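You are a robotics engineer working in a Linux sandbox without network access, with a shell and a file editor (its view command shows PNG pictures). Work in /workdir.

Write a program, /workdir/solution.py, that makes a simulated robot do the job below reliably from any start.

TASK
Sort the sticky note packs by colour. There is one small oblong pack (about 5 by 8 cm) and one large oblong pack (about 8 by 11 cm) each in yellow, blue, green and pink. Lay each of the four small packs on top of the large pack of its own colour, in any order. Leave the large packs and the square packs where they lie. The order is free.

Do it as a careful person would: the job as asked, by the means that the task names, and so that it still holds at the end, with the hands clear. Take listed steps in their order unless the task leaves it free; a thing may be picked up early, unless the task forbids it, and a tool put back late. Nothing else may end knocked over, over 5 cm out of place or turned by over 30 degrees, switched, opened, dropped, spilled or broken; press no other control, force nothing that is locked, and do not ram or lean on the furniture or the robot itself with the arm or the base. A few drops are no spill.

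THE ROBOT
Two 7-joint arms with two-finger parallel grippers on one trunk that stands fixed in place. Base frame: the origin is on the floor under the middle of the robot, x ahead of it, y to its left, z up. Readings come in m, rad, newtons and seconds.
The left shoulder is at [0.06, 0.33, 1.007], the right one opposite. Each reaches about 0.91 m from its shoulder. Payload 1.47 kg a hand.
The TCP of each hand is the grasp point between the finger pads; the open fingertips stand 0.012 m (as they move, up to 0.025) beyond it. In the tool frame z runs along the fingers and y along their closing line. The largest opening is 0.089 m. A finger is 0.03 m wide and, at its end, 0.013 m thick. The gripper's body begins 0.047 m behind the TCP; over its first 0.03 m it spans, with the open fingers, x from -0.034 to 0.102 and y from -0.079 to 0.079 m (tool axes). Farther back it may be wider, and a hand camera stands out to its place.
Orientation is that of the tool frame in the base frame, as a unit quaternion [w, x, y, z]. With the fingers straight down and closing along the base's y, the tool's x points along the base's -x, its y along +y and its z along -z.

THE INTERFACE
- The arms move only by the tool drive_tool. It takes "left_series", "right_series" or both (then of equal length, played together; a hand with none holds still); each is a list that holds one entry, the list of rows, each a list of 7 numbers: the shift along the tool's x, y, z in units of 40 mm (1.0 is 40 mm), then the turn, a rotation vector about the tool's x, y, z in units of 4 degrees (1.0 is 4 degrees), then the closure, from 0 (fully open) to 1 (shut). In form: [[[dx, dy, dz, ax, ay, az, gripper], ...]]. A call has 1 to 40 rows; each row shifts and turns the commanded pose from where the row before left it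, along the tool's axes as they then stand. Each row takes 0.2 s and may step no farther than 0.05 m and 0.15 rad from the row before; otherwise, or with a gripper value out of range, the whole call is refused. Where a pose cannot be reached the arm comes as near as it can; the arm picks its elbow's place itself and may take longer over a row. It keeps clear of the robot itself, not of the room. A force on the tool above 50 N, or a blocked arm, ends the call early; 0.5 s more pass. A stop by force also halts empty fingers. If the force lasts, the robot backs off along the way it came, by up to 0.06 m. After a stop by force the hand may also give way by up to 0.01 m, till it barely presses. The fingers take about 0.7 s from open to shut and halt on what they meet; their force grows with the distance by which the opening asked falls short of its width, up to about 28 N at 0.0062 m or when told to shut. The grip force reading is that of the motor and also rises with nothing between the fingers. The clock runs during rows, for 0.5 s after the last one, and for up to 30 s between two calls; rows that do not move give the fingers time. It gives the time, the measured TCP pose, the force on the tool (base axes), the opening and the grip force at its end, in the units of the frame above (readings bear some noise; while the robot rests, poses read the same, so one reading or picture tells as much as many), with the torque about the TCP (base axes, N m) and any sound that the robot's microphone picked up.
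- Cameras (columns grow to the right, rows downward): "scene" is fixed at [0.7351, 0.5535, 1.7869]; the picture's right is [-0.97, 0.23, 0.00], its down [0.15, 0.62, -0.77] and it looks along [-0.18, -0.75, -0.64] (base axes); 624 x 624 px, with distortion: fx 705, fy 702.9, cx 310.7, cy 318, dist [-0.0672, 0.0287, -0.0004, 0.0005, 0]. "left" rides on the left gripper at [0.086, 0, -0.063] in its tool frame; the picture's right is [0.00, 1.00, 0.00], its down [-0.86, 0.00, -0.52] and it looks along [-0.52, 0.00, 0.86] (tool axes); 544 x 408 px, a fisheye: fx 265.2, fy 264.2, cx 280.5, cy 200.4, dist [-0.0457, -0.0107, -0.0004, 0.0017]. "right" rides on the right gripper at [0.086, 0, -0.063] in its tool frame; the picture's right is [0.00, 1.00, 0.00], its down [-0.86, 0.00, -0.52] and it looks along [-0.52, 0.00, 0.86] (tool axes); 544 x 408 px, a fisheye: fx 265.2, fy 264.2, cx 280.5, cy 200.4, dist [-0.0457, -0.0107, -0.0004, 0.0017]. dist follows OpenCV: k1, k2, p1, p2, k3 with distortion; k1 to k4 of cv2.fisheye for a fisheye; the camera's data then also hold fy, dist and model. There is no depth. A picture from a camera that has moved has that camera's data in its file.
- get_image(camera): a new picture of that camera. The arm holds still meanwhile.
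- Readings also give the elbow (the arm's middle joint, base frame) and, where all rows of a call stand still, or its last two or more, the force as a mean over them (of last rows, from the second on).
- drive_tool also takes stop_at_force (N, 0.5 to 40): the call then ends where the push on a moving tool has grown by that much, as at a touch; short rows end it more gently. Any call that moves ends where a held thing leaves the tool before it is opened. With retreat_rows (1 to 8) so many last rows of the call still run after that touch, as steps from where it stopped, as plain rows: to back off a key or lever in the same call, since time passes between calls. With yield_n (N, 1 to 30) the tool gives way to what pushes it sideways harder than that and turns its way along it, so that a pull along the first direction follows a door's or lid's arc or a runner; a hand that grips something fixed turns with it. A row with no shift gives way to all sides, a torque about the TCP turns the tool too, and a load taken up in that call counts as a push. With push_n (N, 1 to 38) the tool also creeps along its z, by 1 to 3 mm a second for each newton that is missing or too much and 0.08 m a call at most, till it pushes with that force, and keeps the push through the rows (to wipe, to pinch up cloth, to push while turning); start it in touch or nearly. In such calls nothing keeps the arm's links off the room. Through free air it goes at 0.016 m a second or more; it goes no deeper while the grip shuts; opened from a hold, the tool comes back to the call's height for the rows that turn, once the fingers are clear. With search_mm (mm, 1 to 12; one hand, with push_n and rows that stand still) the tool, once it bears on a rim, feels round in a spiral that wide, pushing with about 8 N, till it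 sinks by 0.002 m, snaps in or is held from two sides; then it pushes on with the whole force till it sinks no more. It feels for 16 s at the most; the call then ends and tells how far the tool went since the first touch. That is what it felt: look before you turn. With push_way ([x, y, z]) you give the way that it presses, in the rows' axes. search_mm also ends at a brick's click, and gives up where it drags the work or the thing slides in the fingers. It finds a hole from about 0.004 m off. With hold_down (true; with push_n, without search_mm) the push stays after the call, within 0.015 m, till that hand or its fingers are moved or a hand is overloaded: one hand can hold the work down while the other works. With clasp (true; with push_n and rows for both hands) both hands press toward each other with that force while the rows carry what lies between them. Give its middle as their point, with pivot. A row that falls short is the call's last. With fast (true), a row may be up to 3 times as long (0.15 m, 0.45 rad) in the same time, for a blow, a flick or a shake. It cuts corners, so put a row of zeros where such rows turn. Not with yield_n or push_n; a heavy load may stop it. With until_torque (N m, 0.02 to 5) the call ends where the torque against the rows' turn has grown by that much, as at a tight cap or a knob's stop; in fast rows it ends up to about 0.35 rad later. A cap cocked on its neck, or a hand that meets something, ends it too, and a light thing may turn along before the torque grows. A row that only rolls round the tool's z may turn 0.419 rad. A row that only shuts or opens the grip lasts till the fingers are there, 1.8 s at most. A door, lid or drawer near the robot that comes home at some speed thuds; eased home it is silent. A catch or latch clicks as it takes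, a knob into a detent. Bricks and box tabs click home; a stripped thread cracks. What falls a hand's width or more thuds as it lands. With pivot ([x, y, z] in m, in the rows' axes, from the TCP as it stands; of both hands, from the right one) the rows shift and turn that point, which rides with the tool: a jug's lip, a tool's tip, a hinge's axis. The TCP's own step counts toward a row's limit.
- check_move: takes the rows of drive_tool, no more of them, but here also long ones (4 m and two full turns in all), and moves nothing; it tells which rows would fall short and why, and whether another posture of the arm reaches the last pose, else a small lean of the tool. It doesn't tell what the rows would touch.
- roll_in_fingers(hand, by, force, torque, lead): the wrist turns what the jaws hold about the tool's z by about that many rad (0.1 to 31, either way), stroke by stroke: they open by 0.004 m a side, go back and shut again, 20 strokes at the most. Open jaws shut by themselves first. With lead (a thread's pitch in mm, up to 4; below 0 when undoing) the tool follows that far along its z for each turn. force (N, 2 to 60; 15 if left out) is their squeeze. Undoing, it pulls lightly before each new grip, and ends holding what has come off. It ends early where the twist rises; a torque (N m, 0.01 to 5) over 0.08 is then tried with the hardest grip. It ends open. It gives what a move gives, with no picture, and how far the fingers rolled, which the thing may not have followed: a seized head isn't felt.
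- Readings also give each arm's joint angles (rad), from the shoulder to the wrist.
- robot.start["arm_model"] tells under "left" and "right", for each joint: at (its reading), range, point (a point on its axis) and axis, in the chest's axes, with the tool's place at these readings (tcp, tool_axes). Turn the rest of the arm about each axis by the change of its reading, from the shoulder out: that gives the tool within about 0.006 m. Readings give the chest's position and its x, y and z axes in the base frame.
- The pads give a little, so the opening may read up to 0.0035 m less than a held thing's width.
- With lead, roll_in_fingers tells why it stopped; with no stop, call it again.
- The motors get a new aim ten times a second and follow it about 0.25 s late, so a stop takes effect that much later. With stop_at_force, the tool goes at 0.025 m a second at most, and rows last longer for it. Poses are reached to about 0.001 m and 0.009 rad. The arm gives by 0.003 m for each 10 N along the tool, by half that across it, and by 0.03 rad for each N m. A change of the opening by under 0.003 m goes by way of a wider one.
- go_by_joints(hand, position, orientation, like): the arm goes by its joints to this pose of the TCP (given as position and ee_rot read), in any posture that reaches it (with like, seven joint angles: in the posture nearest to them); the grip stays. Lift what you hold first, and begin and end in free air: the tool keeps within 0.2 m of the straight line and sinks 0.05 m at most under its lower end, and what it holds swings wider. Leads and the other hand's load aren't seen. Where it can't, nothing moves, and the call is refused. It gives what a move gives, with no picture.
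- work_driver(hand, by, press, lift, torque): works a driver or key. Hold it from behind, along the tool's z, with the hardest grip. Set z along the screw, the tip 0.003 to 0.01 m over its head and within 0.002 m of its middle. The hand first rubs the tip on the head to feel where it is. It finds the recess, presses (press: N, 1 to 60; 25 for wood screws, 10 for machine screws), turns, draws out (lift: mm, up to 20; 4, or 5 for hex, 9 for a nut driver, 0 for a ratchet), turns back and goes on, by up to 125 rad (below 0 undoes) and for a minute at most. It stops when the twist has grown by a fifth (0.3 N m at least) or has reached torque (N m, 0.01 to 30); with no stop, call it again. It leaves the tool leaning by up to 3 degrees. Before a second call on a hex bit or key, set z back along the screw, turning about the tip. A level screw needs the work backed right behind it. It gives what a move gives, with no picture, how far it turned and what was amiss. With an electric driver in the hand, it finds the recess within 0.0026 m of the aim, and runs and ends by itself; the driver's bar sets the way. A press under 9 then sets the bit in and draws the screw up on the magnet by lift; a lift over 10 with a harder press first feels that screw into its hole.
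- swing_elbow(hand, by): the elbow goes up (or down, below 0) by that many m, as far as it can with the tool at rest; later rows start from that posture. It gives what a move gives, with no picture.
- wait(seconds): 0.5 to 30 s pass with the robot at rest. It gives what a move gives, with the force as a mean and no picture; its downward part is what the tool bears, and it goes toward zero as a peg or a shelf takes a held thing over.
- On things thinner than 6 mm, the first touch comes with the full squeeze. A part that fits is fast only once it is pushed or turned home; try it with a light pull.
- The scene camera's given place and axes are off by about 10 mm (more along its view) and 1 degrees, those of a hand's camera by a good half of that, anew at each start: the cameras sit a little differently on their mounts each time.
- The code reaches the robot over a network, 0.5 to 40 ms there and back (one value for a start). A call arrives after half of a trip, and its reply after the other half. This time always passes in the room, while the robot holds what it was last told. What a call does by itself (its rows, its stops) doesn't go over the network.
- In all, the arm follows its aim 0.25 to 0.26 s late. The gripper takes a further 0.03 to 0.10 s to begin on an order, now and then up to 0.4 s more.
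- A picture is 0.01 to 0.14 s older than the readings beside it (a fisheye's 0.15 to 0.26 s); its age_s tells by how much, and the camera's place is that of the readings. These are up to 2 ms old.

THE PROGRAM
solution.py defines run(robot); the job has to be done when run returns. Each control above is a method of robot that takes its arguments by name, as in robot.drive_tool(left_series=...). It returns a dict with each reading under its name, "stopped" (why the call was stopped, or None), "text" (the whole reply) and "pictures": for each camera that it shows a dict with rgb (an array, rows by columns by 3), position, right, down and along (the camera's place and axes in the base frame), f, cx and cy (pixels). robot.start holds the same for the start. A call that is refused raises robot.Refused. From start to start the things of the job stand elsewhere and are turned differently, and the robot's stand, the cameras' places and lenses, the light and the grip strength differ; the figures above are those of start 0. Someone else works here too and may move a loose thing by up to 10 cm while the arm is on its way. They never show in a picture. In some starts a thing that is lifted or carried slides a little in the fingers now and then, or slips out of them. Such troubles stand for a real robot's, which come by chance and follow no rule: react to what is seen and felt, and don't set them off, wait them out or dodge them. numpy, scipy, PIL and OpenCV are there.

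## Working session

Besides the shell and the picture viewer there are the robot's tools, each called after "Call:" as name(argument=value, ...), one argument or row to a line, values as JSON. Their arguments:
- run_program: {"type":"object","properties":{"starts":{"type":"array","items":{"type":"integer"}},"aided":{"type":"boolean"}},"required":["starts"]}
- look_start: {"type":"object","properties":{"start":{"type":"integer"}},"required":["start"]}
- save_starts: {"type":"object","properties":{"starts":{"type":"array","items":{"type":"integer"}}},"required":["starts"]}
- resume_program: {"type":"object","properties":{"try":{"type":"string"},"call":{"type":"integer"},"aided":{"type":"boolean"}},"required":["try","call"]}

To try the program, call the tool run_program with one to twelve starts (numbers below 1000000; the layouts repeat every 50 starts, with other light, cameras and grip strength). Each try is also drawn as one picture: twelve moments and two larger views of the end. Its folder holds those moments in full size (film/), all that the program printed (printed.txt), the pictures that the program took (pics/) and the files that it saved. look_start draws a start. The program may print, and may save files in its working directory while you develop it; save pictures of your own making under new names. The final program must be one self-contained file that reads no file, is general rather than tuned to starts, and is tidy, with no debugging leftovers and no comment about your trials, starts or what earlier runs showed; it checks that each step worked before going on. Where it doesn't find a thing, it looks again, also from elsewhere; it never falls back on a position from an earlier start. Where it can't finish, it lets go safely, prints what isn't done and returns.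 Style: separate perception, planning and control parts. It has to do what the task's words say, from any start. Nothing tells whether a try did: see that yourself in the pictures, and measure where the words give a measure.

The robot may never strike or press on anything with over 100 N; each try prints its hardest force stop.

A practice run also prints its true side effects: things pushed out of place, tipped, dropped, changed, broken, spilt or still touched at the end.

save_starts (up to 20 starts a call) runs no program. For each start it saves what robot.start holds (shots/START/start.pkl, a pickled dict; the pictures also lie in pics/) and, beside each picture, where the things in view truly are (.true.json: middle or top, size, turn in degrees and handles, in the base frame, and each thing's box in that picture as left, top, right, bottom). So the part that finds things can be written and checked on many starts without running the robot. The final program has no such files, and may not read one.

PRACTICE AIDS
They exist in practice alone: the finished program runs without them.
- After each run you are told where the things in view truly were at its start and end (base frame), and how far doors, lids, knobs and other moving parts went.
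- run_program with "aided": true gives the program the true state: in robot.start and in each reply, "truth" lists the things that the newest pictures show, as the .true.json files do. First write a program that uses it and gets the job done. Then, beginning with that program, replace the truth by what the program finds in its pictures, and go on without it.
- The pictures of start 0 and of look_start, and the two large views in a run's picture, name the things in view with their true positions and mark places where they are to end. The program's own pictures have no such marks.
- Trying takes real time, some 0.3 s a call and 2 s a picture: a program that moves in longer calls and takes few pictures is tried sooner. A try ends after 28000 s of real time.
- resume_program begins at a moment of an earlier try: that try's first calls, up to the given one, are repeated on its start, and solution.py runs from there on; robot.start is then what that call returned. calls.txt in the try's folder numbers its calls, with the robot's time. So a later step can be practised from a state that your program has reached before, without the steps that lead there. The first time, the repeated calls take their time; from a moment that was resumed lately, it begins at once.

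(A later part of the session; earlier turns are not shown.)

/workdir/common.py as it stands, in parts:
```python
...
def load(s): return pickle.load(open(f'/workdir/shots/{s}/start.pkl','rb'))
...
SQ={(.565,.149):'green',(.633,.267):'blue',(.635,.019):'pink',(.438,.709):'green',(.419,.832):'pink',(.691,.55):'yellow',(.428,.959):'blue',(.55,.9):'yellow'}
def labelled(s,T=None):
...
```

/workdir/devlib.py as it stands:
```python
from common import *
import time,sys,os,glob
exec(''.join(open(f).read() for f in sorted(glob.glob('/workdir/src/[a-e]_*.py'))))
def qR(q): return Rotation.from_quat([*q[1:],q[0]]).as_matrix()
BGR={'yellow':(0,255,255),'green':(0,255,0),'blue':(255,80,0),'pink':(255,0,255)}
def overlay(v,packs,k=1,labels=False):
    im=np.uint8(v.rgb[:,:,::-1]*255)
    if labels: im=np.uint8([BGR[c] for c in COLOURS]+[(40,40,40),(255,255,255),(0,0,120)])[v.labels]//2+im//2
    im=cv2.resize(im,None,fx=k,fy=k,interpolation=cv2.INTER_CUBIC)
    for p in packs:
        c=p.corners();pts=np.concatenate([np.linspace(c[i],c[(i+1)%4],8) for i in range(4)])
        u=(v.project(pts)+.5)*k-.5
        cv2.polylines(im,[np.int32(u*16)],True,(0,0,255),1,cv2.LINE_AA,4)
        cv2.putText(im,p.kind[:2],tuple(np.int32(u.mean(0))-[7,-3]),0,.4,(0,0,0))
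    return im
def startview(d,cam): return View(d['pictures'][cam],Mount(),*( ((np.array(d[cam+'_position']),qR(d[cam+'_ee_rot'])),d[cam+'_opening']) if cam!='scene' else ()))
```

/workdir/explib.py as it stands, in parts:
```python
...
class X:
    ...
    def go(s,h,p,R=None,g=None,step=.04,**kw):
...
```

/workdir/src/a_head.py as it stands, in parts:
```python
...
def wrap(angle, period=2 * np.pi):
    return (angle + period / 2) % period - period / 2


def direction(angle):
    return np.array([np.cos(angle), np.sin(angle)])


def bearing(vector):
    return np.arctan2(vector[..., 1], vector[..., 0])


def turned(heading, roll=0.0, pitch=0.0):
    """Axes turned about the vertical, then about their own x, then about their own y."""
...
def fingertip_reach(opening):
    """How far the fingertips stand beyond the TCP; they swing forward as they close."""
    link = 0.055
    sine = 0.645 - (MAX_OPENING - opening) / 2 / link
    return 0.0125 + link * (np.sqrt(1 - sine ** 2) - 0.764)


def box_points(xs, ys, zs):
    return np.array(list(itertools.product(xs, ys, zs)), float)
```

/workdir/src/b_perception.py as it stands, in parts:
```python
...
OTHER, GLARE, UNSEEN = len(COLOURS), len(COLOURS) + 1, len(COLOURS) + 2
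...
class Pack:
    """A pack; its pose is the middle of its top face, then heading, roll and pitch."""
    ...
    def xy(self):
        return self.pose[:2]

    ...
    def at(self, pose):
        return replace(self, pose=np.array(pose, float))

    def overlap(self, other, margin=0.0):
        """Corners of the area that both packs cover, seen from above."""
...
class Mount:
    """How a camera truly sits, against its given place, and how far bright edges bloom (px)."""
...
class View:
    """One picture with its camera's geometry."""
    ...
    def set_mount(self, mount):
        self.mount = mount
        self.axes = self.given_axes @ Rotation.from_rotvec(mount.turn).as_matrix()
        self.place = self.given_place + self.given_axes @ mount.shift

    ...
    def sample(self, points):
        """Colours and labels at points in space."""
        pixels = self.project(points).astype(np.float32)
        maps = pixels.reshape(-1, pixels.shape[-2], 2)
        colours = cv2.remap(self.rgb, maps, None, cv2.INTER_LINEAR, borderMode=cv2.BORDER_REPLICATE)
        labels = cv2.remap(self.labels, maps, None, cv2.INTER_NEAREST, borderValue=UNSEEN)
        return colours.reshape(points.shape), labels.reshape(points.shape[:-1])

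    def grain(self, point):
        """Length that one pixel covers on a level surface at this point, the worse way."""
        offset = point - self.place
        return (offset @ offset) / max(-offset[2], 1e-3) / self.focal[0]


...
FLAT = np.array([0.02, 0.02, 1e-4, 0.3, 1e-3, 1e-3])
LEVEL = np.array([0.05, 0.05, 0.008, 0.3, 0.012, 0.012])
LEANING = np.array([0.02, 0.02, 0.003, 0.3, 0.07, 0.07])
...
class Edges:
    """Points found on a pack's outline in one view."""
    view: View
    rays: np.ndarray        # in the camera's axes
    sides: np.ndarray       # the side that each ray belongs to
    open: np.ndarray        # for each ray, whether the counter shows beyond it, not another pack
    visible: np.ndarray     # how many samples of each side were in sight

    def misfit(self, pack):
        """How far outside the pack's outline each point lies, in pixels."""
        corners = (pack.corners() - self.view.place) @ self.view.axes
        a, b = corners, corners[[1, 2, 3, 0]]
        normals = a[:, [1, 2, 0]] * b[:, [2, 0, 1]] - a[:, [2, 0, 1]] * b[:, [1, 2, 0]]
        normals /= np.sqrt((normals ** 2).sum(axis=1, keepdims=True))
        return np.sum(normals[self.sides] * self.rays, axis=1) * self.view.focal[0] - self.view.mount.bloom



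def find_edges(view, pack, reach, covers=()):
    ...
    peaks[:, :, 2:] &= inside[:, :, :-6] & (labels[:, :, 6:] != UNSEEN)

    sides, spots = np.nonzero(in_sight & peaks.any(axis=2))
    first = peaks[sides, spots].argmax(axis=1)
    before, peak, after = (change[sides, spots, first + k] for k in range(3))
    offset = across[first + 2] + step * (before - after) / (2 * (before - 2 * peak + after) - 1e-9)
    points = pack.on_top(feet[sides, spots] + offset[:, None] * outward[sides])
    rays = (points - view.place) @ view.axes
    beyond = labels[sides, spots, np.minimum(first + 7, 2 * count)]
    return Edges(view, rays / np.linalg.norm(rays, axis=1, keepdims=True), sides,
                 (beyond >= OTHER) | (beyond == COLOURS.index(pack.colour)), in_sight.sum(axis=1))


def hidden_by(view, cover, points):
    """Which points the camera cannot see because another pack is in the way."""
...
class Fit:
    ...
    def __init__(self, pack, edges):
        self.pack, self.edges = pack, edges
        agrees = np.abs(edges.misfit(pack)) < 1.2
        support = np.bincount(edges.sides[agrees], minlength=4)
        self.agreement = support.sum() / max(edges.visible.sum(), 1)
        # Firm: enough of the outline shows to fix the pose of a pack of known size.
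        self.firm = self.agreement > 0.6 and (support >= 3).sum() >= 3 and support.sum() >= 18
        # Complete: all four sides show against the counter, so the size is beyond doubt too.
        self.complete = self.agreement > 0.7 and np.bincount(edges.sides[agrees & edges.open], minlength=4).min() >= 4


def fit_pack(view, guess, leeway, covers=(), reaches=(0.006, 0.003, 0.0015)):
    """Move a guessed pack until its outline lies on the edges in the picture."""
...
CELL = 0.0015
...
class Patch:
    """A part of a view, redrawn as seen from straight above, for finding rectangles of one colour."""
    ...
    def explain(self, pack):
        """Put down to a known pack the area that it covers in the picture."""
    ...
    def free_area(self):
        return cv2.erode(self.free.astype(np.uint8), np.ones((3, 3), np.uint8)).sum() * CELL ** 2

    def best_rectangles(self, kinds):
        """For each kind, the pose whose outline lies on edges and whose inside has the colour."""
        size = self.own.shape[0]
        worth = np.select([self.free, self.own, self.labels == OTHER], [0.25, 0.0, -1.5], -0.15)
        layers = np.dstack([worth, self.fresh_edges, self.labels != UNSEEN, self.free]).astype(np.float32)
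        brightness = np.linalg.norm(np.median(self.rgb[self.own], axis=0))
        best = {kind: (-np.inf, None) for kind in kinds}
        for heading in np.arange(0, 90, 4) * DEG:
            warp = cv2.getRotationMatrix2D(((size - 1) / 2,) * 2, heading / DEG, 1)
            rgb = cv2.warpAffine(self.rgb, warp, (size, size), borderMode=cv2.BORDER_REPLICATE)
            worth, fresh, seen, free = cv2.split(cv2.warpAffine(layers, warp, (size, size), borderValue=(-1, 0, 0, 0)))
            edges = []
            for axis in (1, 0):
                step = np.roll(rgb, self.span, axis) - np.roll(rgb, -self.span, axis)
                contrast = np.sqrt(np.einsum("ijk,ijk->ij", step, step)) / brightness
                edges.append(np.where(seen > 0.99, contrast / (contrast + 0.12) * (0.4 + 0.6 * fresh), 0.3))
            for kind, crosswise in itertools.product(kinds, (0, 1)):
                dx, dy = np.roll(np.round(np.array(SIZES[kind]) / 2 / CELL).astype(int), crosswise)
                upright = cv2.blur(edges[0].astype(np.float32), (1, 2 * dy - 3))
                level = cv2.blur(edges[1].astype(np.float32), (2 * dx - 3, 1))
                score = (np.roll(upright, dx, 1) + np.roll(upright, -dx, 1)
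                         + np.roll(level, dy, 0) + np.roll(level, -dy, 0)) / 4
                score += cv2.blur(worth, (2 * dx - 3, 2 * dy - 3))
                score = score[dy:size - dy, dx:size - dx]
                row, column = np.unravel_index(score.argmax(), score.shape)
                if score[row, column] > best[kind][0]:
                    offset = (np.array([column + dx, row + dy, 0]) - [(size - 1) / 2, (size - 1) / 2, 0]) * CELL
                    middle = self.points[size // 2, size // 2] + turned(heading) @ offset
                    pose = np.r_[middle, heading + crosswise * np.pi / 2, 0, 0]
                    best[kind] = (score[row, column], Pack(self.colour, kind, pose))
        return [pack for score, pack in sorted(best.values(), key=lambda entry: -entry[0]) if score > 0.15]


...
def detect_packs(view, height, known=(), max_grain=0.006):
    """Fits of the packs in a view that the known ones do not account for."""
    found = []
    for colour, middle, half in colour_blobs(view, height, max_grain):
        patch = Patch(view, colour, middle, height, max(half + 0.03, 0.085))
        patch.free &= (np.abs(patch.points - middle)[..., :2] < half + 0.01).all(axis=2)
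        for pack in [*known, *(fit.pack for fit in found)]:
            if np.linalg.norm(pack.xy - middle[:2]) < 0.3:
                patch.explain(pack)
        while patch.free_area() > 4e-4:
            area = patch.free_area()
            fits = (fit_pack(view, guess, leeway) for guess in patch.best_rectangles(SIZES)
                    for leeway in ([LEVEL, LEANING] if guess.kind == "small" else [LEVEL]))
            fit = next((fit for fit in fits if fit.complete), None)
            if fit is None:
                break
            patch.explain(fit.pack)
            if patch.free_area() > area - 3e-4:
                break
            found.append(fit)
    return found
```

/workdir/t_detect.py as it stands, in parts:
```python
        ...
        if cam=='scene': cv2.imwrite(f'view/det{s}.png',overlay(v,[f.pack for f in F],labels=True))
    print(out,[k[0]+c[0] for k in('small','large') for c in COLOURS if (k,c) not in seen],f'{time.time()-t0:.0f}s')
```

View /workdir/view/z.png

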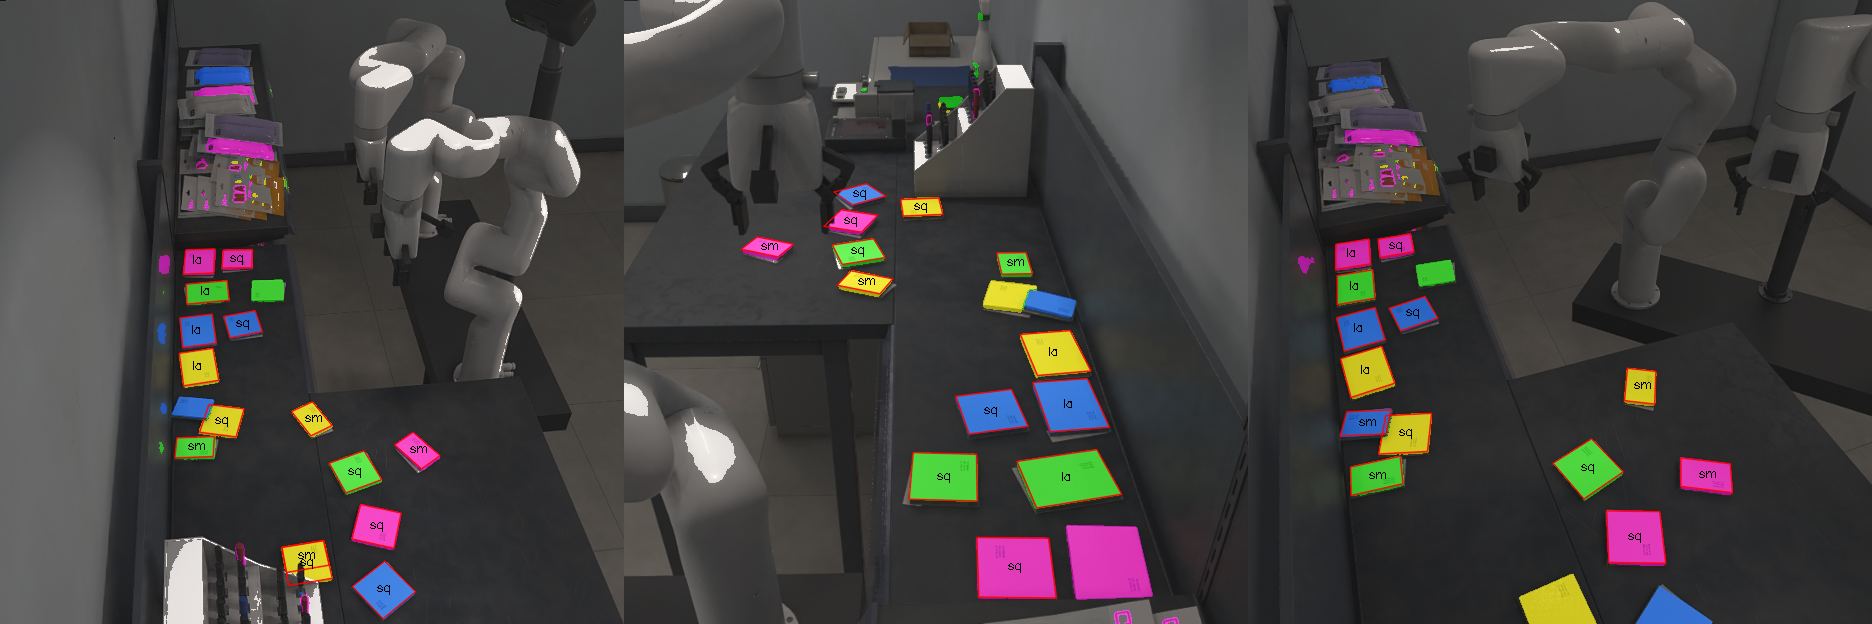

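```bash
cd /workdir && python3 - <<'E'
s=open('src/b_perception.py').read()
s=s.replace('''    open: np.ndarray        # for each ray, whether the counter shows beyond it, not another pack
''','')
s=s.replace('''    beyond = labels[sides, spots, np.minimum(first + 7, 2 * count)]
    return Edges(view, rays / np.linalg.norm(rays, axis=1, keepdims=True), sides,
                 (beyond >= OTHER) | (beyond == COLOURS.index(pack.colour)), in_sight.sum(axis=1))
''','''    return Edges(view, rays / np.linalg.norm(rays, axis=1, keepdims=True), sides, in_sight.sum(axis=1))
''')
s=s.replace('''        # Complete: all four sides show against the counter, so the size is beyond doubt too.
        self.complete = self.agreement > 0.7 and np.bincount(edges.sides[agrees & edges.open], minlength=4).min() >= 4
''','''        # Complete: all four sides show, so the size is beyond doubt too.
        self.complete = self.agreement > 0.7 and support.min() >= 3
''')
s=s.replace('''    def best_rectangles(self, kinds):
        """For each kind, the pose whose outline lies on edges and whose inside has the colour."""
        size = self.own.shape[0]
        worth = np.select([self.free, self.own, self.labels == OTHER], [0.25, 0.0, -1.5], -0.15)
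''','''    def best_rectangle(self, kinds):
        """The pack whose outline best lies on edges and whose inside takes up most of the free colour."""
        size = self.own.shape[0]
        worth = np.select([self.own, self.labels == OTHER], [0.0, -1.5], -0.15)
        free_cells = np.clip(self.free.sum(), *(np.prod(SIZES[kind]) / CELL ** 2 for kind in ("small", "large")))
''')
s=s.replace("        best = {kind: (-np.inf, None) for kind in kinds}\n","        best_score, best = 0.1, None\n")
s=s.replace('''                score += cv2.blur(worth, (2 * dx - 3, 2 * dy - 3))
''','''                score += cv2.blur(worth + free * np.float32(2.4 * dx * dy / free_cells), (2 * dx - 3, 2 * dy - 3))
''')
s=s.replace("if score[row, column] > best[kind][0]:","if score[row, column] > best_score:")
s=s.replace("best[kind] = (score[row, column], Pack(self.colour, kind, pose))","best_score, best = score[row, column], Pack(self.colour, kind, pose)")
s=s.replace("        return [pack for score, pack in sorted(best.values(), key=lambda entry: -entry[0]) if score > 0.15]\n","        return best\n")
a=s.index("            area = patch.free_area()\n");b=s.index("            if fit is None:")
s=s[:a]+'''            area, guess = patch.free_area(), patch.best_rectangle(SIZES)
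            if guess is None:
                break
            fits = (fit_pack(view, guess, leeway) for leeway in ([LEVEL, LEANING] if guess.kind == "small" else [LEVEL]))
            fit = next((fit for fit in fits if fit.complete), None)
'''+s[b:]
open('src/b_perception.py','w').write(s)
E
cat > src/c_world.py <<'E'


def merge_sightings(packs):
    """One pack for each thing seen; where sightings disagree, the sharpest one counts."""
    merged = []
    for pack in sorted(packs, key=lambda p: p.grain):
        rivals = [p for p in merged if p.colour == pack.colour]
        if not any(np.linalg.norm(p.xy - pack.xy) < 0.06 or p.kind == pack.kind != "square" for p in rivals):
            merged.append(pack)
    return merged


def calibrate(views, height, height_doubt):
    """The mount of a hand camera and the counter's height, from several views of the same flat packs."""
    sightings = [[fit.pack for fit in detect_packs(view, height + THICKNESS, max_grain=0.003)] for view in views]
    seen = merge_sightings(itertools.chain(*sightings))
    marks = [p for p in seen if not any(len(p.overlap(q, WRAPPER)) for q in seen if q is not p)]
    tracks = []
    for mark in marks:
        track = []
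        for view, packs in zip(views, sightings):
            for pack in packs:
                if (pack.colour, pack.kind) == (mark.colour, mark.kind) and np.linalg.norm(pack.xy - mark.xy) < 0.04:
                    quarter_turns = round((mark.heading - pack.heading) / (np.pi / 2))
                    level = np.r_[pack.pose[:3], pack.heading + quarter_turns * np.pi / 2, 0, 0]
                    track.append(fit_pack(view, pack.at(level), LEVEL).edges)
        if len(track) >= 2:
            tracks.append((mark, track))
    if len(tracks) < 2:
        return None
    doubt = np.r_[[0.012] * 3, [0.005] * 3, 0.3, height_doubt]

    def unpack(x):
        mount, level = Mount(*np.split(x[:6] * doubt[:6], 2), x[6] * doubt[6]), height + x[7] * doubt[7]
        for view in views:
            view.set_mount(mount)
        poses = [[*(mark.xy + 0.01 * stray[:2]), level + THICKNESS, mark.heading + 0.1 * stray[2], 0, 0]
                 for (mark, _), stray in zip(tracks, x[8:].reshape(-1, 3))]
        return mount, level, poses

    def residuals(x):
        packs = [mark.at(pose) for (mark, _), pose in zip(tracks, unpack(x)[2])]
        return np.concatenate([0.6 * x[:8]] + [edges.misfit(pack) for pack, (_, track) in zip(packs, tracks)
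                                               for edges in track])

    x = np.zeros(8 + 3 * len(tracks))
    for loss, scale in (("soft_l1", 1.0), ("cauchy", 0.6)):
        x = least_squares(residuals, x, loss=loss, f_scale=scale, max_nfev=30, ftol=1e-5).x
    if np.median(np.abs(residuals(x))) > 0.6:
        return None
    return unpack(x)[:2]


class Shelf:
    """The fixtures round the packs, placed by the row of large packs that lies along the back panel.

    'Along' counts from the raised neighbouring shelf at the row's end, 'depth' from the back panel.
    """
    SAFE_DEPTH = 0.24       # a pack whose middle is within this depth lies well on the shelf
    FRONT = 0.33            # nothing of the shelving stands out farther than this
    STEP_HEIGHT = 0.052     # the neighbouring shelf,
    GOODS = (0.03, 0.125)   # how far back on it its goods begin, and their height
    DISPLAY_HEIGHT = 0.30   # what stands on the shelf beyond the packs

    def __init__(self, packs, doubt):
        self.doubt = doubt
        row = np.array([p.xy for p in packs if p.kind == "large"])
        along = self._line_through(row)
        middle = row.mean(axis=0)
        if sum((p.xy - middle) @ along for p in packs if p.kind != "large") < 0:
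            along = -along
        inward = np.array([along[1], -along[0]])
        self.along_axis, self.inward = along, inward * np.sign(inward @ middle)
        corners = np.concatenate([p.corners(WRAPPER)[:, :2] for p in packs])
        self.panel = (corners @ self.inward).max()
        self.start = (corners @ along).min() - 0.008
        self.length = max(self.along(corners).max(), *(self.along(p.xy) + 0.25 for p in packs if p.kind != "square"))
        outside = np.array([p.xy for p in packs if self.depth(p.xy) > self.SAFE_DEPTH + 0.02]).reshape(-1, 2)
        self.table_start = self.along(outside).min(initial=self.length)
        self.table_depth = self.depth(outside).max(initial=self.SAFE_DEPTH)

    @staticmethod
    def _line_through(points):
        """Direction of a row in which one pack may be out of line."""
        groups = [np.array(g) for g in itertools.combinations(points, min(3, len(points)))]
        fits = [np.linalg.svd(g - g.mean(axis=0))[1:] for g in groups]
        return min(fits, key=lambda fit: (fit[0][1] + 0.003) / fit[0][0])[1][0]

    @property
    def facing(self):
        return bearing(self.inward)

    def along(self, points):
        return points[..., :2] @ self.along_axis - self.start

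    def depth(self, points):
        return self.panel - points[..., :2] @ self.inward

    def point(self, along, depth):
        return (self.start + along) * self.along_axis + (self.panel - depth) * self.inward

    def carries(self, points):
        """Whether a pack let go here would land on the shelf or on the table that joins it."""
        along, depth = self.along(points), self.depth(points)
        on_table = (along > self.table_start - 0.005) & (depth < self.table_depth + 0.02)
        return (along > 0) & (along < self.length) & ((depth < self.SAFE_DEPTH) | on_table)

    def clearance(self, points, counter):
        """Distance of points from the back panel and from what stands at both ends of the shelf."""
        along, depth, height = self.along(points), self.depth(points), points[..., 2] - counter
        front = depth - self.FRONT
        step = np.maximum(along, height - self.STEP_HEIGHT)
        goods = np.maximum(along + self.GOODS[0], height - self.GOODS[1])
        display = np.maximum(self.length - along, height - self.DISPLAY_HEIGHT)
        return np.minimum(depth, np.maximum(front, np.minimum.reduce([step, goods, display]))) - self.doubt


class World:
    """The map: the counter's height, the shelf and the packs as last seen."""
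    SHARP = 0.0026          # coarser views than this change nothing in the map

    def __init__(self):
        self.height = NOMINAL_COUNTER_HEIGHT
        self.shelf = None
        self.packs = []

    def find(self, kind, colour):
        return next((p for p in self.packs if (p.kind, p.colour) == (kind, colour)), None)

    def others(self, pack):
        return [p for p in self.packs if p is not pack]

    def above(self, pack):
        """The packs that lie on this one."""
        return [p for p in self.others(pack) if p.pose[2] > pack.pose[2] + 0.002 and len(p.overlap(pack))]

    def resting(self, pack, among):
        """The pack as it would settle at its place, on the counter and on the packs under it."""
        props = [np.c_[pack.corners(WRAPPER)[:, :2], np.full(4, self.height)]]
        for other in among if pack.kind == "small" else []:
            spots = pack.overlap(other, WRAPPER)
            normal = other.axes[:, 2]
            props.append(np.c_[spots, other.pose[2] - (spots - other.xy) @ normal[:2] / normal[2]])
        props = np.concatenate(props)
        if len(props) == 4:
            return pack.at([*pack.xy, self.height + THICKNESS, pack.heading, 0, 0])
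        spots = (props[:, :2] - pack.xy) @ turned(pack.heading)[:2, :2]
        floor, slope_x, slope_y = linprog([1, 0, 0], -np.c_[np.ones(len(spots)), spots], -props[:, 2],
                                          bounds=(None, None)).x
        return pack.at([*pack.xy, floor + THICKNESS, pack.heading, np.arctan(slope_y), -np.arctan(slope_x)])

    def refit(self, view, pack, among, held=()):
        """Fit a pack near its known place, allowing for what it lies on and what lies on it."""
        near = [p for p in among if np.linalg.norm(p.xy - pack.xy) < 0.15]
        covers = [p for p in near if p.pose[2] > pack.pose[2] + 0.002] + list(held)
        under = [p for p in near if p not in covers and len(p.overlap(pack, BACKING))]
        if pack.kind != "small" or not under:
            return fit_pack(view, self.resting(pack, []), FLAT, covers)
        fits = [fit_pack(view, guess, LEANING, covers) for guess in (self.resting(pack, under), pack)]
        return max(fits, key=lambda fit: fit.agreement)

    def presence(self, view, pack, held=()):
        """The share of a pack's top that is in sight, and the share of that which shows its colour."""
        points = pack.grid()
        labels = view.sample(points)[1]
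        in_sight = labels != UNSEEN
        for cover in [*self.above(pack), *held]:
            in_sight &= ~hidden_by(view, cover, points)
        labels = labels[in_sight]
        own = np.isin(labels, (COLOURS.index(pack.colour), GLARE))
        stranger = (labels < OTHER) & ~own & (pack.kind != "small")
        return in_sight.mean(), (own.sum() + stranger.sum()) / max(len(labels), 1) * own.any()

    def update(self, view, held=()):
        """Bring the map up to date with a view; returns the packs that it confirms."""
        confirmed, doubtful = [], []
        for pack in sorted(self.packs, key=lambda p: -p.pose[2]):
            in_sight, coloured = self.presence(view, pack, held)
            if view.grain(pack.pose[:3]) > self.SHARP or in_sight < 0.3:
                continue
            fit = self.refit(view, pack, self.others(pack), held)
            if fit.firm and self.presence(view, fit.pack, held)[1] > 0.85:
                moved = np.linalg.norm(fit.pack.corners() - pack.corners(), axis=1).max() > 0.004
                if moved or fit.pack.grain < 1.3 * pack.grain:
                    pack.pose, pack.grain = fit.pack.pose, fit.pack.grain
                confirmed.append(pack)
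            elif coloured < 0.8:
                self.packs.remove(pack)
            else:
                doubtful.append(pack)
        for fit in detect_packs(view, self.height + THICKNESS, [*self.packs, *held], self.SHARP):
            pack = self.refit(view, fit.pack, self.packs, held).pack
            namesake = self.find(pack.kind, pack.colour) if pack.kind != "square" else None
            carried = any((p.kind, p.colour) == (pack.kind, pack.colour) for p in held)
            if carried or (namesake is not None and namesake not in doubtful) or not self.holds(pack):
                continue
            self.packs = self.others(namesake) + [pack]
            confirmed.append(pack)
        return confirmed

    def holds(self, pack):
        """Whether a pack could lie at this place at all."""
        shelf = self.shelf
        return shelf.depth(pack.xy) > -shelf.doubt and shelf.along(pack.xy) > -shelf.doubt

    def recover(self, view, colour, near):
        """Find a small pack that lies partly or wholly on other packs, even on its own colour."""
        fits = []
        for lift in (0.003, 0.010):
            patch = Patch(view, colour, near, self.height + THICKNESS + lift, 0.16)
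            if patch.own.sum() * CELL ** 2 < 0.002:
                continue
            for pack in self.packs:
                if np.linalg.norm(pack.xy - near[:2]) < 0.25:
                    patch.explain(pack)
            guess = patch.best_rectangle(["small"])
            if guess is not None:
                fits.append(self.refit(view, self.resting(guess, self.packs), self.packs))
        fits = [fit for fit in fits if fit.firm and self.holds(fit.pack) and self.presence(view, fit.pack)[1] > 0.85]
        if fits:
            self.packs.append(max(fits, key=lambda fit: fit.agreement).pack)
        return bool(fits)

    def stack_error(self, colour):
        """How far the small pack's middle is from the large one's; infinite unless it lies flat on it."""
        small, large = self.find("small", colour), self.find("large", colour)
        if small is None or large is None:
            return np.inf
        flat = abs(small.pose[2] - large.pose[2] - THICKNESS) < 0.005 and small.axes[2, 2] > np.cos(7 * DEG)
        return np.linalg.norm(small.xy - large.xy) if flat else np.inf
E
cat > src/d_planning.py <<'E'


# ======================================================================================
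# Planning
# ======================================================================================
# A tool pose is the pinch point (the fingertips' lower corner when they hold a small pack), then
# heading, roll and pitch. The tool always leans back, camera uppermost: that lengthens the reach,
# keeps the hand off the back panel and lets the camera look straight down.

FINGERS_DOWN = np.diag([1.0, -1.0, -1.0])
PINCH = np.array([-FINGER_HALF_WIDTH, 0.0, fingertip_reach(GRIP_WIDTH)])
CAMERA = np.array([0.086, 0.0, -0.063])
CAMERA_TILT = 31 * DEG
HAND_OUTLINE = np.concatenate([
    box_points([-0.012, 0.012], [-0.088, -0.07, 0.07, 0.088], [-0.075, -0.045]),    # knuckles
    box_points([-0.018, 0.018], [-0.062, 0.062], [-0.04, -0.015]),                  # finger links
    box_points([-0.036, 0.036], [-0.055, 0.055], [-0.15, -0.095, -0.04]),           # body
    box_points([-0.061], [-0.02, 0.02], [-0.117, -0.073]),                          # box on its back
    box_points([0.114], [-0.016, 0.016], [-0.08]),                                  # camera
    box_points([0.102], [-0.016, 0.016], [-0.05]),
    box_points([-0.04, 0.04], [-0.05, 0.05], [-0.29, -0.22]),                       # wrist
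])
ARM_RADIUS = 0.06
MARGIN = 0.005
CARRY_HEIGHT = 0.032        # of a carried pack's underside
TRAVEL_HEIGHT = 0.05        # of empty fingers
LANE = 0.175                # depth at which packs are carried along the shelf
STAND_OFF = 0.11            # a carried pack stops this far before its place, so that both are in view


def tool_frame(poses):
    """TCP positions and tool axes of tool poses."""
    axes = turned(poses[..., 3], poses[..., 4], poses[..., 5]) @ FINGERS_DOWN
    return poses[..., :3] - axes @ PINCH, axes


def tool_pose(position, axes):
    return np.r_[position + axes @ PINCH, Rotation.from_matrix(axes @ FINGERS_DOWN).as_euler("ZXY")]


def tool_points(poses, points):
    position, axes = tool_frame(poses)
    return position[..., None, :] + points @ np.swapaxes(axes, -1, -2)


def finger_points(narrow, wide):
    """The lower edges of both fingers, over all that they sweep between two openings."""
    tip = fingertip_reach(narrow)
    span = np.linspace(narrow / 2 + 0.001, wide / 2 + FINGER_THICKNESS, 4)
    span = np.r_[span, -span]
    return np.concatenate([box_points(np.linspace(-1, 1, 7) * FINGER_HALF_WIDTH, span, [tip]),
                           box_points([-FINGER_HALF_WIDTH], span, tip - np.linspace(0.005, 0.025, 5))])


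def moved(pose, shift=(0, 0), up=0.0, turn=0.0):
    return pose + np.r_[shift, up, turn, 0, 0]


def interpolate(path, step, turn):
    """Poses along a path of waypoints, the first one left out."""
    poses = []
    for start, end in zip(path, path[1:]):
        swing = np.linalg.norm(end[3:] - start[3:])
        length = np.linalg.norm(end[:3] - start[:3]) + np.linalg.norm(PINCH) * swing
        count = int(np.ceil(max(length / step, swing / turn, 1)))
        poses.append(np.linspace(start, end, count + 1)[1:])
    return np.concatenate(poses)


@dataclass
class Grip:
    """How a small pack sits in the hand: the tool's lean to it, and the pinch point in its frame."""
    lean: float
    pinch: np.ndarray

    def tool_at(self, poses):
        axes = turned(poses[..., 3], poses[..., 4], poses[..., 5])
        return np.concatenate([poses[..., :3] + axes @ self.pinch, poses[..., 3:] - [0, 0, self.lean]], axis=-1)

    def pack_at(self, poses):
        angles = poses[..., 3:] + [0, 0, self.lean]
        axes = turned(angles[..., 0], angles[..., 1], angles[..., 2])
        return np.concatenate([poses[..., :3] - axes @ self.pinch, angles], axis=-1)


@dataclass
class Grasp:
    hand: str
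    grip: Grip
    pose: np.ndarray
    opening: float
    cost: float


@dataclass
class Transfer:
    """Pick a small pack up and lay it down: on its large pack, or at a spot from where that is possible."""
    grasp: Grasp
    spot: np.ndarray = None

    @property
    def hand(self):
        return self.grasp.hand

    @property
    def pose(self):
        return self.grasp.pose

    @property
    def opening(self):
        return self.grasp.opening


@dataclass
class Slide:
    """Press on a small pack with both fingertips and draw it to where it can be gripped."""
    hand: str
    pose: np.ndarray
    end: np.ndarray
    opening: float = 0.016


class Reach:
    """What one arm can reach, from the robot's model of it."""

    def __init__(self, model, chest_position, chest_axes):
        points, axes = np.array(model["point"]), np.array(model["axis"])
        tool_z = np.array(model["tool_axes"])[2]
        self.shoulder = np.array(chest_position) + points[0] @ np.array(chest_axes)
        self.stretch = np.linalg.norm(points[3] - points[0]) + np.linalg.norm(points[4] - points[3])
        self.tool_length = (model["tcp"] - points[4]) @ tool_z
        self.wrist_offset = np.linalg.norm(np.cross(model["tcp"] - points[4], tool_z))
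        self.roll_sense = -np.sign(axes[6] @ tool_z)

    def azimuth(self, points):
        return bearing(points[..., :2] - self.shoulder[:2])

    def outward(self, poses):
        """The same poses, with headings counted from straight away from the shoulder."""
        poses = np.array(poses, float)
        azimuth = self.azimuth(poses)
        poses[..., 3] = azimuth + wrap(poses[..., 3] - azimuth)
        return poses

    def wrist(self, poses):
        position, axes = tool_frame(poses)
        along = axes[..., 2]
        flange = position - self.tool_length * along
        home = self.shoulder - flange
        home -= along * np.sum(home * along, axis=-1, keepdims=True)
        return flange + self.wrist_offset * home / np.linalg.norm(home, axis=-1, keepdims=True)

    def slack(self, poses):
        """How far the arm is from being fully stretched or folded."""
        distance = np.linalg.norm(self.wrist(poses) - self.shoulder, axis=-1)
        return np.minimum(self.stretch - 0.004 - distance, distance - 0.19)


class Planner:
    LEANS = np.array([40, 35, 45, 30, 50, 25, 55]) * DEG
    OFFSETS = (0.0, -0.008, 0.008, -0.016, -0.022)
    OPENINGS = (0.078, 0.072, 0.067)

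    def __init__(self, world, reaches):
        self.world, self.reaches = world, reaches

    # ---- single poses ----

    def clearance(self, hand, poses):
        """How far the hand and forearm stay from the fixtures; the fingertips may touch the counter."""
        shelf, counter, reach = self.world.shelf, self.world.height, self.reaches[hand]
        fingers = box_points([-FINGER_HALF_WIDTH, FINGER_HALF_WIDTH], [-0.052, 0.052], [PINCH[2]])
        points = tool_points(poses, np.concatenate([fingers, HAND_OUTLINE]))
        wrist = reach.wrist(poses)[..., None, :]
        forearm = wrist + np.array([0, 0.2, 0.4])[:, None] * (reach.shoulder + 0.15 * UP - wrist)
        return np.minimum.reduce([shelf.clearance(points, counter).min(axis=-1),
                                  points[..., len(fingers):, 2].min(axis=-1) - counter - THICKNESS,
                                  shelf.clearance(forearm, counter).min(axis=-1) - ARM_RADIUS,
                                  wrist[..., 0, 2] - counter - 2 * THICKNESS - ARM_RADIUS])

    def strain(self, hand, poses):
        """A cost that grows near the limits of reach and near the fixtures, and is infinite beyond them."""
        reach = self.reaches[hand]
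        slack, clearance = reach.slack(poses), self.clearance(hand, poses) - MARGIN
        twist = np.abs(wrap(poses[..., 3] - reach.azimuth(poses)))
        cost = np.clip(1 - slack / 0.03, 0, None) + np.clip(1 - clearance / 0.015, 0, None) + 0.15 * twist ** 2
        return np.where((slack > 0) & (clearance > 0) & (twist < 140 * DEG), cost, np.inf)

    def rise_needed(self, points, obstacles, margin):
        """How far points must rise to be clear of the counter and of packs."""
        rise = (self.world.height - points[..., 2]).max(axis=-1)
        for pack in obstacles:
            local = pack.local(points)
            inside = (np.abs(local[..., :2]) < pack.half + margin).all(axis=-1)
            rise = np.maximum(rise, np.where(inside, -local[..., 2], -np.inf).max(axis=-1))
        return rise

    def neighbours(self, small, near):
        return [p for p in self.world.packs if (p.kind, p.colour) != ("small", small.colour)
                and np.linalg.norm(p.xy - near[:2]) < 0.16]

    def grasps(self, small, hands=HANDS):
        """All ways to grip a small pack across its width, the best first."""
        obstacles, found = self.neighbours(small, small.xy), []
        grips = [Grip(lean, np.array([offset, 0, 0.001 - THICKNESS])) for lean in self.LEANS for offset in self.OFFSETS]
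        liking = np.array([abs(g.lean - 40 * DEG) * 1.5 + abs(g.pinch[0]) * 40 for g in grips])
        for pose in (small.pose, small.pose * [1, 1, 1, 1, -1, -1] + [0, 0, 0, np.pi, 0, 0]):
            poses = np.array([grip.tool_at(pose) for grip in grips])
            strains = {hand: np.maximum(self.strain(hand, poses), self.strain(hand, moved(poses, up=0.03)))
                       for hand in hands}
            if all(np.isinf(strain).all() for strain in strains.values()):
                continue
            rises = np.array([self.rise_needed(tool_points(poses, finger_points(GRIP_WIDTH, opening)), obstacles, 0.004)
                              for opening in self.OPENINGS]).clip(0, None)
            crowding = rises * 300 + 0.3 * np.arange(len(self.OPENINGS))[:, None]
            for hand, strain in strains.items():
                for i, k in enumerate(crowding.argmin(axis=0)):
                    if np.isfinite(strain[i]) and rises[k, i] < 0.0045:
                        grip = Grip(grips[i].lean, grips[i].pinch + rises[k, i] * UP)
                        found.append(Grasp(hand, grip, self.reaches[hand].outward(grip.tool_at(pose)),
                                           self.OPENINGS[k], strain[i] + liking[i] + crowding[k, i]))
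        return sorted(found, key=lambda grasp: grasp.cost)

    def placement(self, hand, grip, large, leeway=0.0):
        """Cost and pose of the neatest way to lay the held pack in the middle of a large one."""
        shelf = self.world.shelf
        turns, backs, tips = (a.ravel() for a in np.meshgrid(
            np.arange(0, 360, 10) * DEG, [0, 0.004, 0.008] if leeway else [0, 0.004], np.unique([0, -leeway, leeway])))
        headings = large.heading + turns
        poses = np.c_[large.xy - backs[:, None] * direction(headings).T,
                      np.full(len(turns), large.pose[2] + THICKNESS), headings, 0 * turns, tips]
        grid = Pack(large.colour, "small", np.zeros(6)).grid(inset=0.001)
        tops = poses[:, None, :3] + grid @ np.swapaxes(turned(headings), -1, -2)
        overhang = (np.abs(large.local(tops)[..., :2]) - large.half).clip(0, None).max(axis=(1, 2))
        tools = grip.tool_at(poses)
        cost = np.maximum(self.strain(hand, tools), self.strain(hand, moved(tools, up=0.02)))
        cost += overhang * 120 + backs * 100 + np.abs(tips) * 12
        cost[shelf.depth(tops).min(axis=1) < WRAPPER + 0.002] = np.inf
        best = cost.argmin()
        return cost[best], self.reaches[hand].outward(poses[best])

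    def direct(self, small, large, hands=HANDS):
        """Grasps with which one hand can take the small pack to the large one, each with its cost and end pose."""
        options, placements = [], {}
        for grasp in self.grasps(small, hands):
            if options and grasp.cost > min(cost for cost, _, _ in options) + 0.5:
                break
            key = (grasp.hand, grasp.grip.lean, grasp.grip.pinch[0])
            if key not in placements:
                placements[key] = self.placement(grasp.hand, grasp.grip, large)
            cost, goal = placements[key]
            if np.isfinite(cost):
                options.append((grasp.cost + cost, grasp, goal))
        return sorted(options, key=lambda option: option[0])

    def is_free(self, small, margin, ignoring=()):
        """Whether a small pack can lie here, on the counter itself."""
        shelf, corners = self.world.shelf, small.corners()
        return (min(shelf.depth(corners).min(), shelf.along(corners).min()) > margin and
                not any(len(small.overlap(p, margin / 2)) for p in self.neighbours(small, small.xy) if p not in ignoring))

    # ---- what to do next with a pack ----

    def steps(self, small, large, hand_in_use):
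        """Possible next steps for a small pack, the most direct first."""
        options = self.direct(small, large)
        for _, grasp, goal in sorted(options, key=lambda o: o[0] + 0.7 * (o[1].hand != hand_in_use)):
            if self.can_carry(grasp, goal):
                yield Transfer(grasp)
        yield from self.relays(small, large)
        yield from self.slides(small, large)

    def placing_hands(self, large):
        grips = [Grip(lean, np.array([offset, 0, -THICKNESS])) for lean in self.LEANS for offset in (0, min(self.OFFSETS))]
        return [hand for hand in HANDS if any(np.isfinite(self.placement(hand, grip, large)[0]) for grip in grips)]

    def relays(self, small, large):
        """Transfers to a free spot from where the pack can be taken on with another grip or the other hand."""
        grasps, shelf, top = self.grasps(small), self.world.shelf, self.world.height + THICKNESS
        takers = self.placing_hands(large) if grasps else []
        spots = [shelf.point(along, depth) for along in np.arange(0.06, shelf.length - 0.1, 0.03)
                 for depth in np.arange(0.11, shelf.table_depth, 0.03)]
        spots = [s for s in spots if shelf.carries(s) and any(
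            np.linalg.norm(s - self.reaches[hand].shoulder[:2]) < 0.85 for hand in takers)]
        spots.sort(key=lambda s: np.linalg.norm(s - small.xy) + np.linalg.norm(s - large.xy)
                   + 2 * min(np.linalg.norm(s - self.reaches[hand].shoulder[:2]) for hand in takers))
        for spot, heading in itertools.product(spots, np.arange(0, 180, 20) * DEG):
            there = small.at([*spot, top, heading, 0, 0])
            if not self.is_free(there, 0.025) or not self.direct(there, large, takers):
                continue
            for grasp, turn in itertools.product(grasps[:12], (0, np.pi)):
                goal = self.reaches[grasp.hand].outward(moved(there.pose, turn=turn))
                if np.isfinite(self.strain(grasp.hand, grasp.grip.tool_at(goal))) and self.can_carry(grasp, goal):
                    yield Transfer(grasp, goal)
                    break

    def slides(self, small, large):
        """Slides after which the pack can be gripped with room to spare, the shortest first."""
        shelf, top = self.world.shelf, self.world.height + THICKNESS
        under = [p for p in self.neighbours(small, small.xy) if len(small.overlap(p, WRAPPER))]
        shifts = [length * direction(way) for length in (0.025, 0.05, 0.075, 0.1, 0.13)
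                  for way in shelf.facing + np.arange(0, 360, 20) * DEG]
        moves = sorted(itertools.product(shifts, np.arange(-80, 81, 20) * DEG),
                       key=lambda move: np.linalg.norm(move[0]) + 0.05 * abs(move[1]))
        for finishing in (True, False):
            for shift, turn in moves:
                there = small.at([*(small.xy + shift), top, small.heading + turn, 0, 0])
                if not shelf.carries(there.xy) or not self.is_free(there, 0.01):
                    continue
                way = np.linspace(small.pose, there.pose, 7)[1:-1]
                if not all(self.is_free(small.at(pose), 0.002, under) for pose in way):
                    continue
                costs = [o[0] for o in self.direct(there, large)] if finishing else [g.cost for g in self.grasps(there)]
                slide = self.slide(small, shift, turn) if min(costs, default=np.inf) < 2.5 + self.floor_cost(large) else None
                if slide is not None:
                    yield slide

    def floor_cost(self, large):
        """The least that laying a pack on this large one can cost."""
        grips = [Grip(lean, np.array([offset, 0, -THICKNESS])) for lean in self.LEANS[:5] for offset in (0, -0.016)]
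        cost = min(self.placement(hand, grip, large)[0] for hand in HANDS for grip in grips)
        return cost if np.isfinite(cost) else 0.0

    def slide(self, small, shift, turn):
        options = []
        for hand, reach in self.reaches.items():
            headings, leans = (a.ravel() for a in np.meshgrid(np.arange(-90, 91, 10) * DEG, self.LEANS))
            starts = np.c_[np.tile(small.pose[:3], (len(leans), 1)), reach.azimuth(small.xy) + headings, 0 * leans, -leans]
            ends = moved(starts, shift, turn=turn)
            costs = np.max([self.strain(hand, poses) for poses in (moved(starts, up=0.03), starts, (starts + ends) / 2, ends)],
                           axis=0) + np.abs(leans - 40 * DEG)
            best = costs.argmin()
            options.append((costs[best], Slide(hand, starts[best], ends[best])))
        cost, slide = min(options, key=lambda option: option[0])
        return slide if np.isfinite(cost) else None

    # ---- paths ----

    def is_clear(self, hand, path):
        """Whether a path is in reach and clear; it may leave a start that is not."""
        poses = interpolate(path, 0.015, 0.1)
        reach = self.reaches[hand]
        return (reach.slack(poses).min() > min(0, reach.slack(path[0])) - 0.002 and
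                self.clearance(hand, poses).min() > min(MARGIN, self.clearance(hand, path[0])) - 0.002)

    def lifted(self, grasp):
        """Tool poses that lift a gripped pack and bring it level."""
        pack = grasp.grip.pack_at(grasp.pose)
        back = -0.01 * self.world.shelf.inward * (self.world.shelf.depth(pack) < 0.08)
        height = max(self.world.height + CARRY_HEIGHT + THICKNESS, pack[2] + 0.015)
        return [moved(grasp.pose, back / 3, up=0.01), grasp.grip.tool_at(np.r_[pack[:2] + back, height, pack[3], 0, 0])]

    def stand_off(self, goal):
        """Where the carried pack stops, before its place, for a last look."""
        shelf = self.world.shelf
        spot = goal[:2] - STAND_OFF * direction(goal[3])
        along, depth = shelf.along(spot), shelf.depth(spot)
        if not shelf.carries(spot) or along < 0.06:
            spot = shelf.point(max(along, 0.06), min(depth, shelf.SAFE_DEPTH - 0.02))
        return np.r_[spot, self.world.height + CARRY_HEIGHT + THICKNESS, goal[3], 0, 0]

    def can_carry(self, grasp, goal):
        halt = self.stand_off(goal)
        return (next(self.carry_paths(grasp.hand, grasp.grip, self.lifted(grasp)[-1], halt), None) is not None and
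                self.is_clear(grasp.hand, self.lowering(grasp.grip, grasp.grip.tool_at(halt), goal)))

    def lowering(self, grip, start, goal):
        """Tool path from the stand-off to just above the pack's place."""
        over = moved(goal, up=0.008)
        before = moved(goal, 0.15 * (grip.pack_at(start) - goal)[:2], up=0.02)
        return [start, grip.tool_at(before), grip.tool_at(over)]

    def carry_paths(self, hand, grip, start, goal):
        """Low tool paths that keep the held pack over the shelf or the table, the shortest first."""
        shelf, first = self.world.shelf, grip.pack_at(start)
        onward = np.sign(shelf.along(goal) - shelf.along(first))
        corner = [shelf.point(shelf.table_start + 0.005, shelf.SAFE_DEPTH - 0.005), shelf.point(shelf.table_start - 0.08, LANE)]
        routes = [[], corner[:1], corner, corner[::-1]]
        routes += [[shelf.point(shelf.along(first) + onward * ahead, depth)]
                   for ahead in (0.06, 0.0) for depth in (LANE - 0.04, LANE, LANE + 0.04)]
        routes = [np.array([first[:2], *route, goal[:2]]) for route in routes]

        def risk(route):
            spots = interpolate([np.r_[spot, 0, 0, 0, 0] for spot in route], 0.01, 1)
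            spots = spots[np.linalg.norm(spots[:, :2] - first[:2], axis=1) > (0 if shelf.carries(first) else 0.07)]
            near_edge = (shelf.depth(spots) > LANE + 0.02) & (shelf.along(spots) < shelf.table_start - 0.03)
            return len(spots) + near_edge.sum() + 1000 * (~shelf.carries(spots)).sum()

        for route in sorted((r for r in routes if risk(r) < 1000), key=risk):
            travelled = np.r_[0, np.cumsum(np.linalg.norm(np.diff(route, axis=0), axis=1))] + 1e-9 * np.arange(len(route))
            for begin, end in ((0, 0.6), (0, 1), (0.3, 1), (0, 0.25), (0, 0.001), (0.7, 1), (0.999, 1)):
                marks = np.unique(np.r_[travelled, begin * travelled[-1], end * travelled[-1]])
                share = np.clip((marks / travelled[-1] - begin) / (end - begin), 0, 1)
                poses = first + share[:, None] * (goal - first)
                poses[:, :2] = np.transpose([np.interp(marks, travelled, route[:, k]) for k in range(2)])
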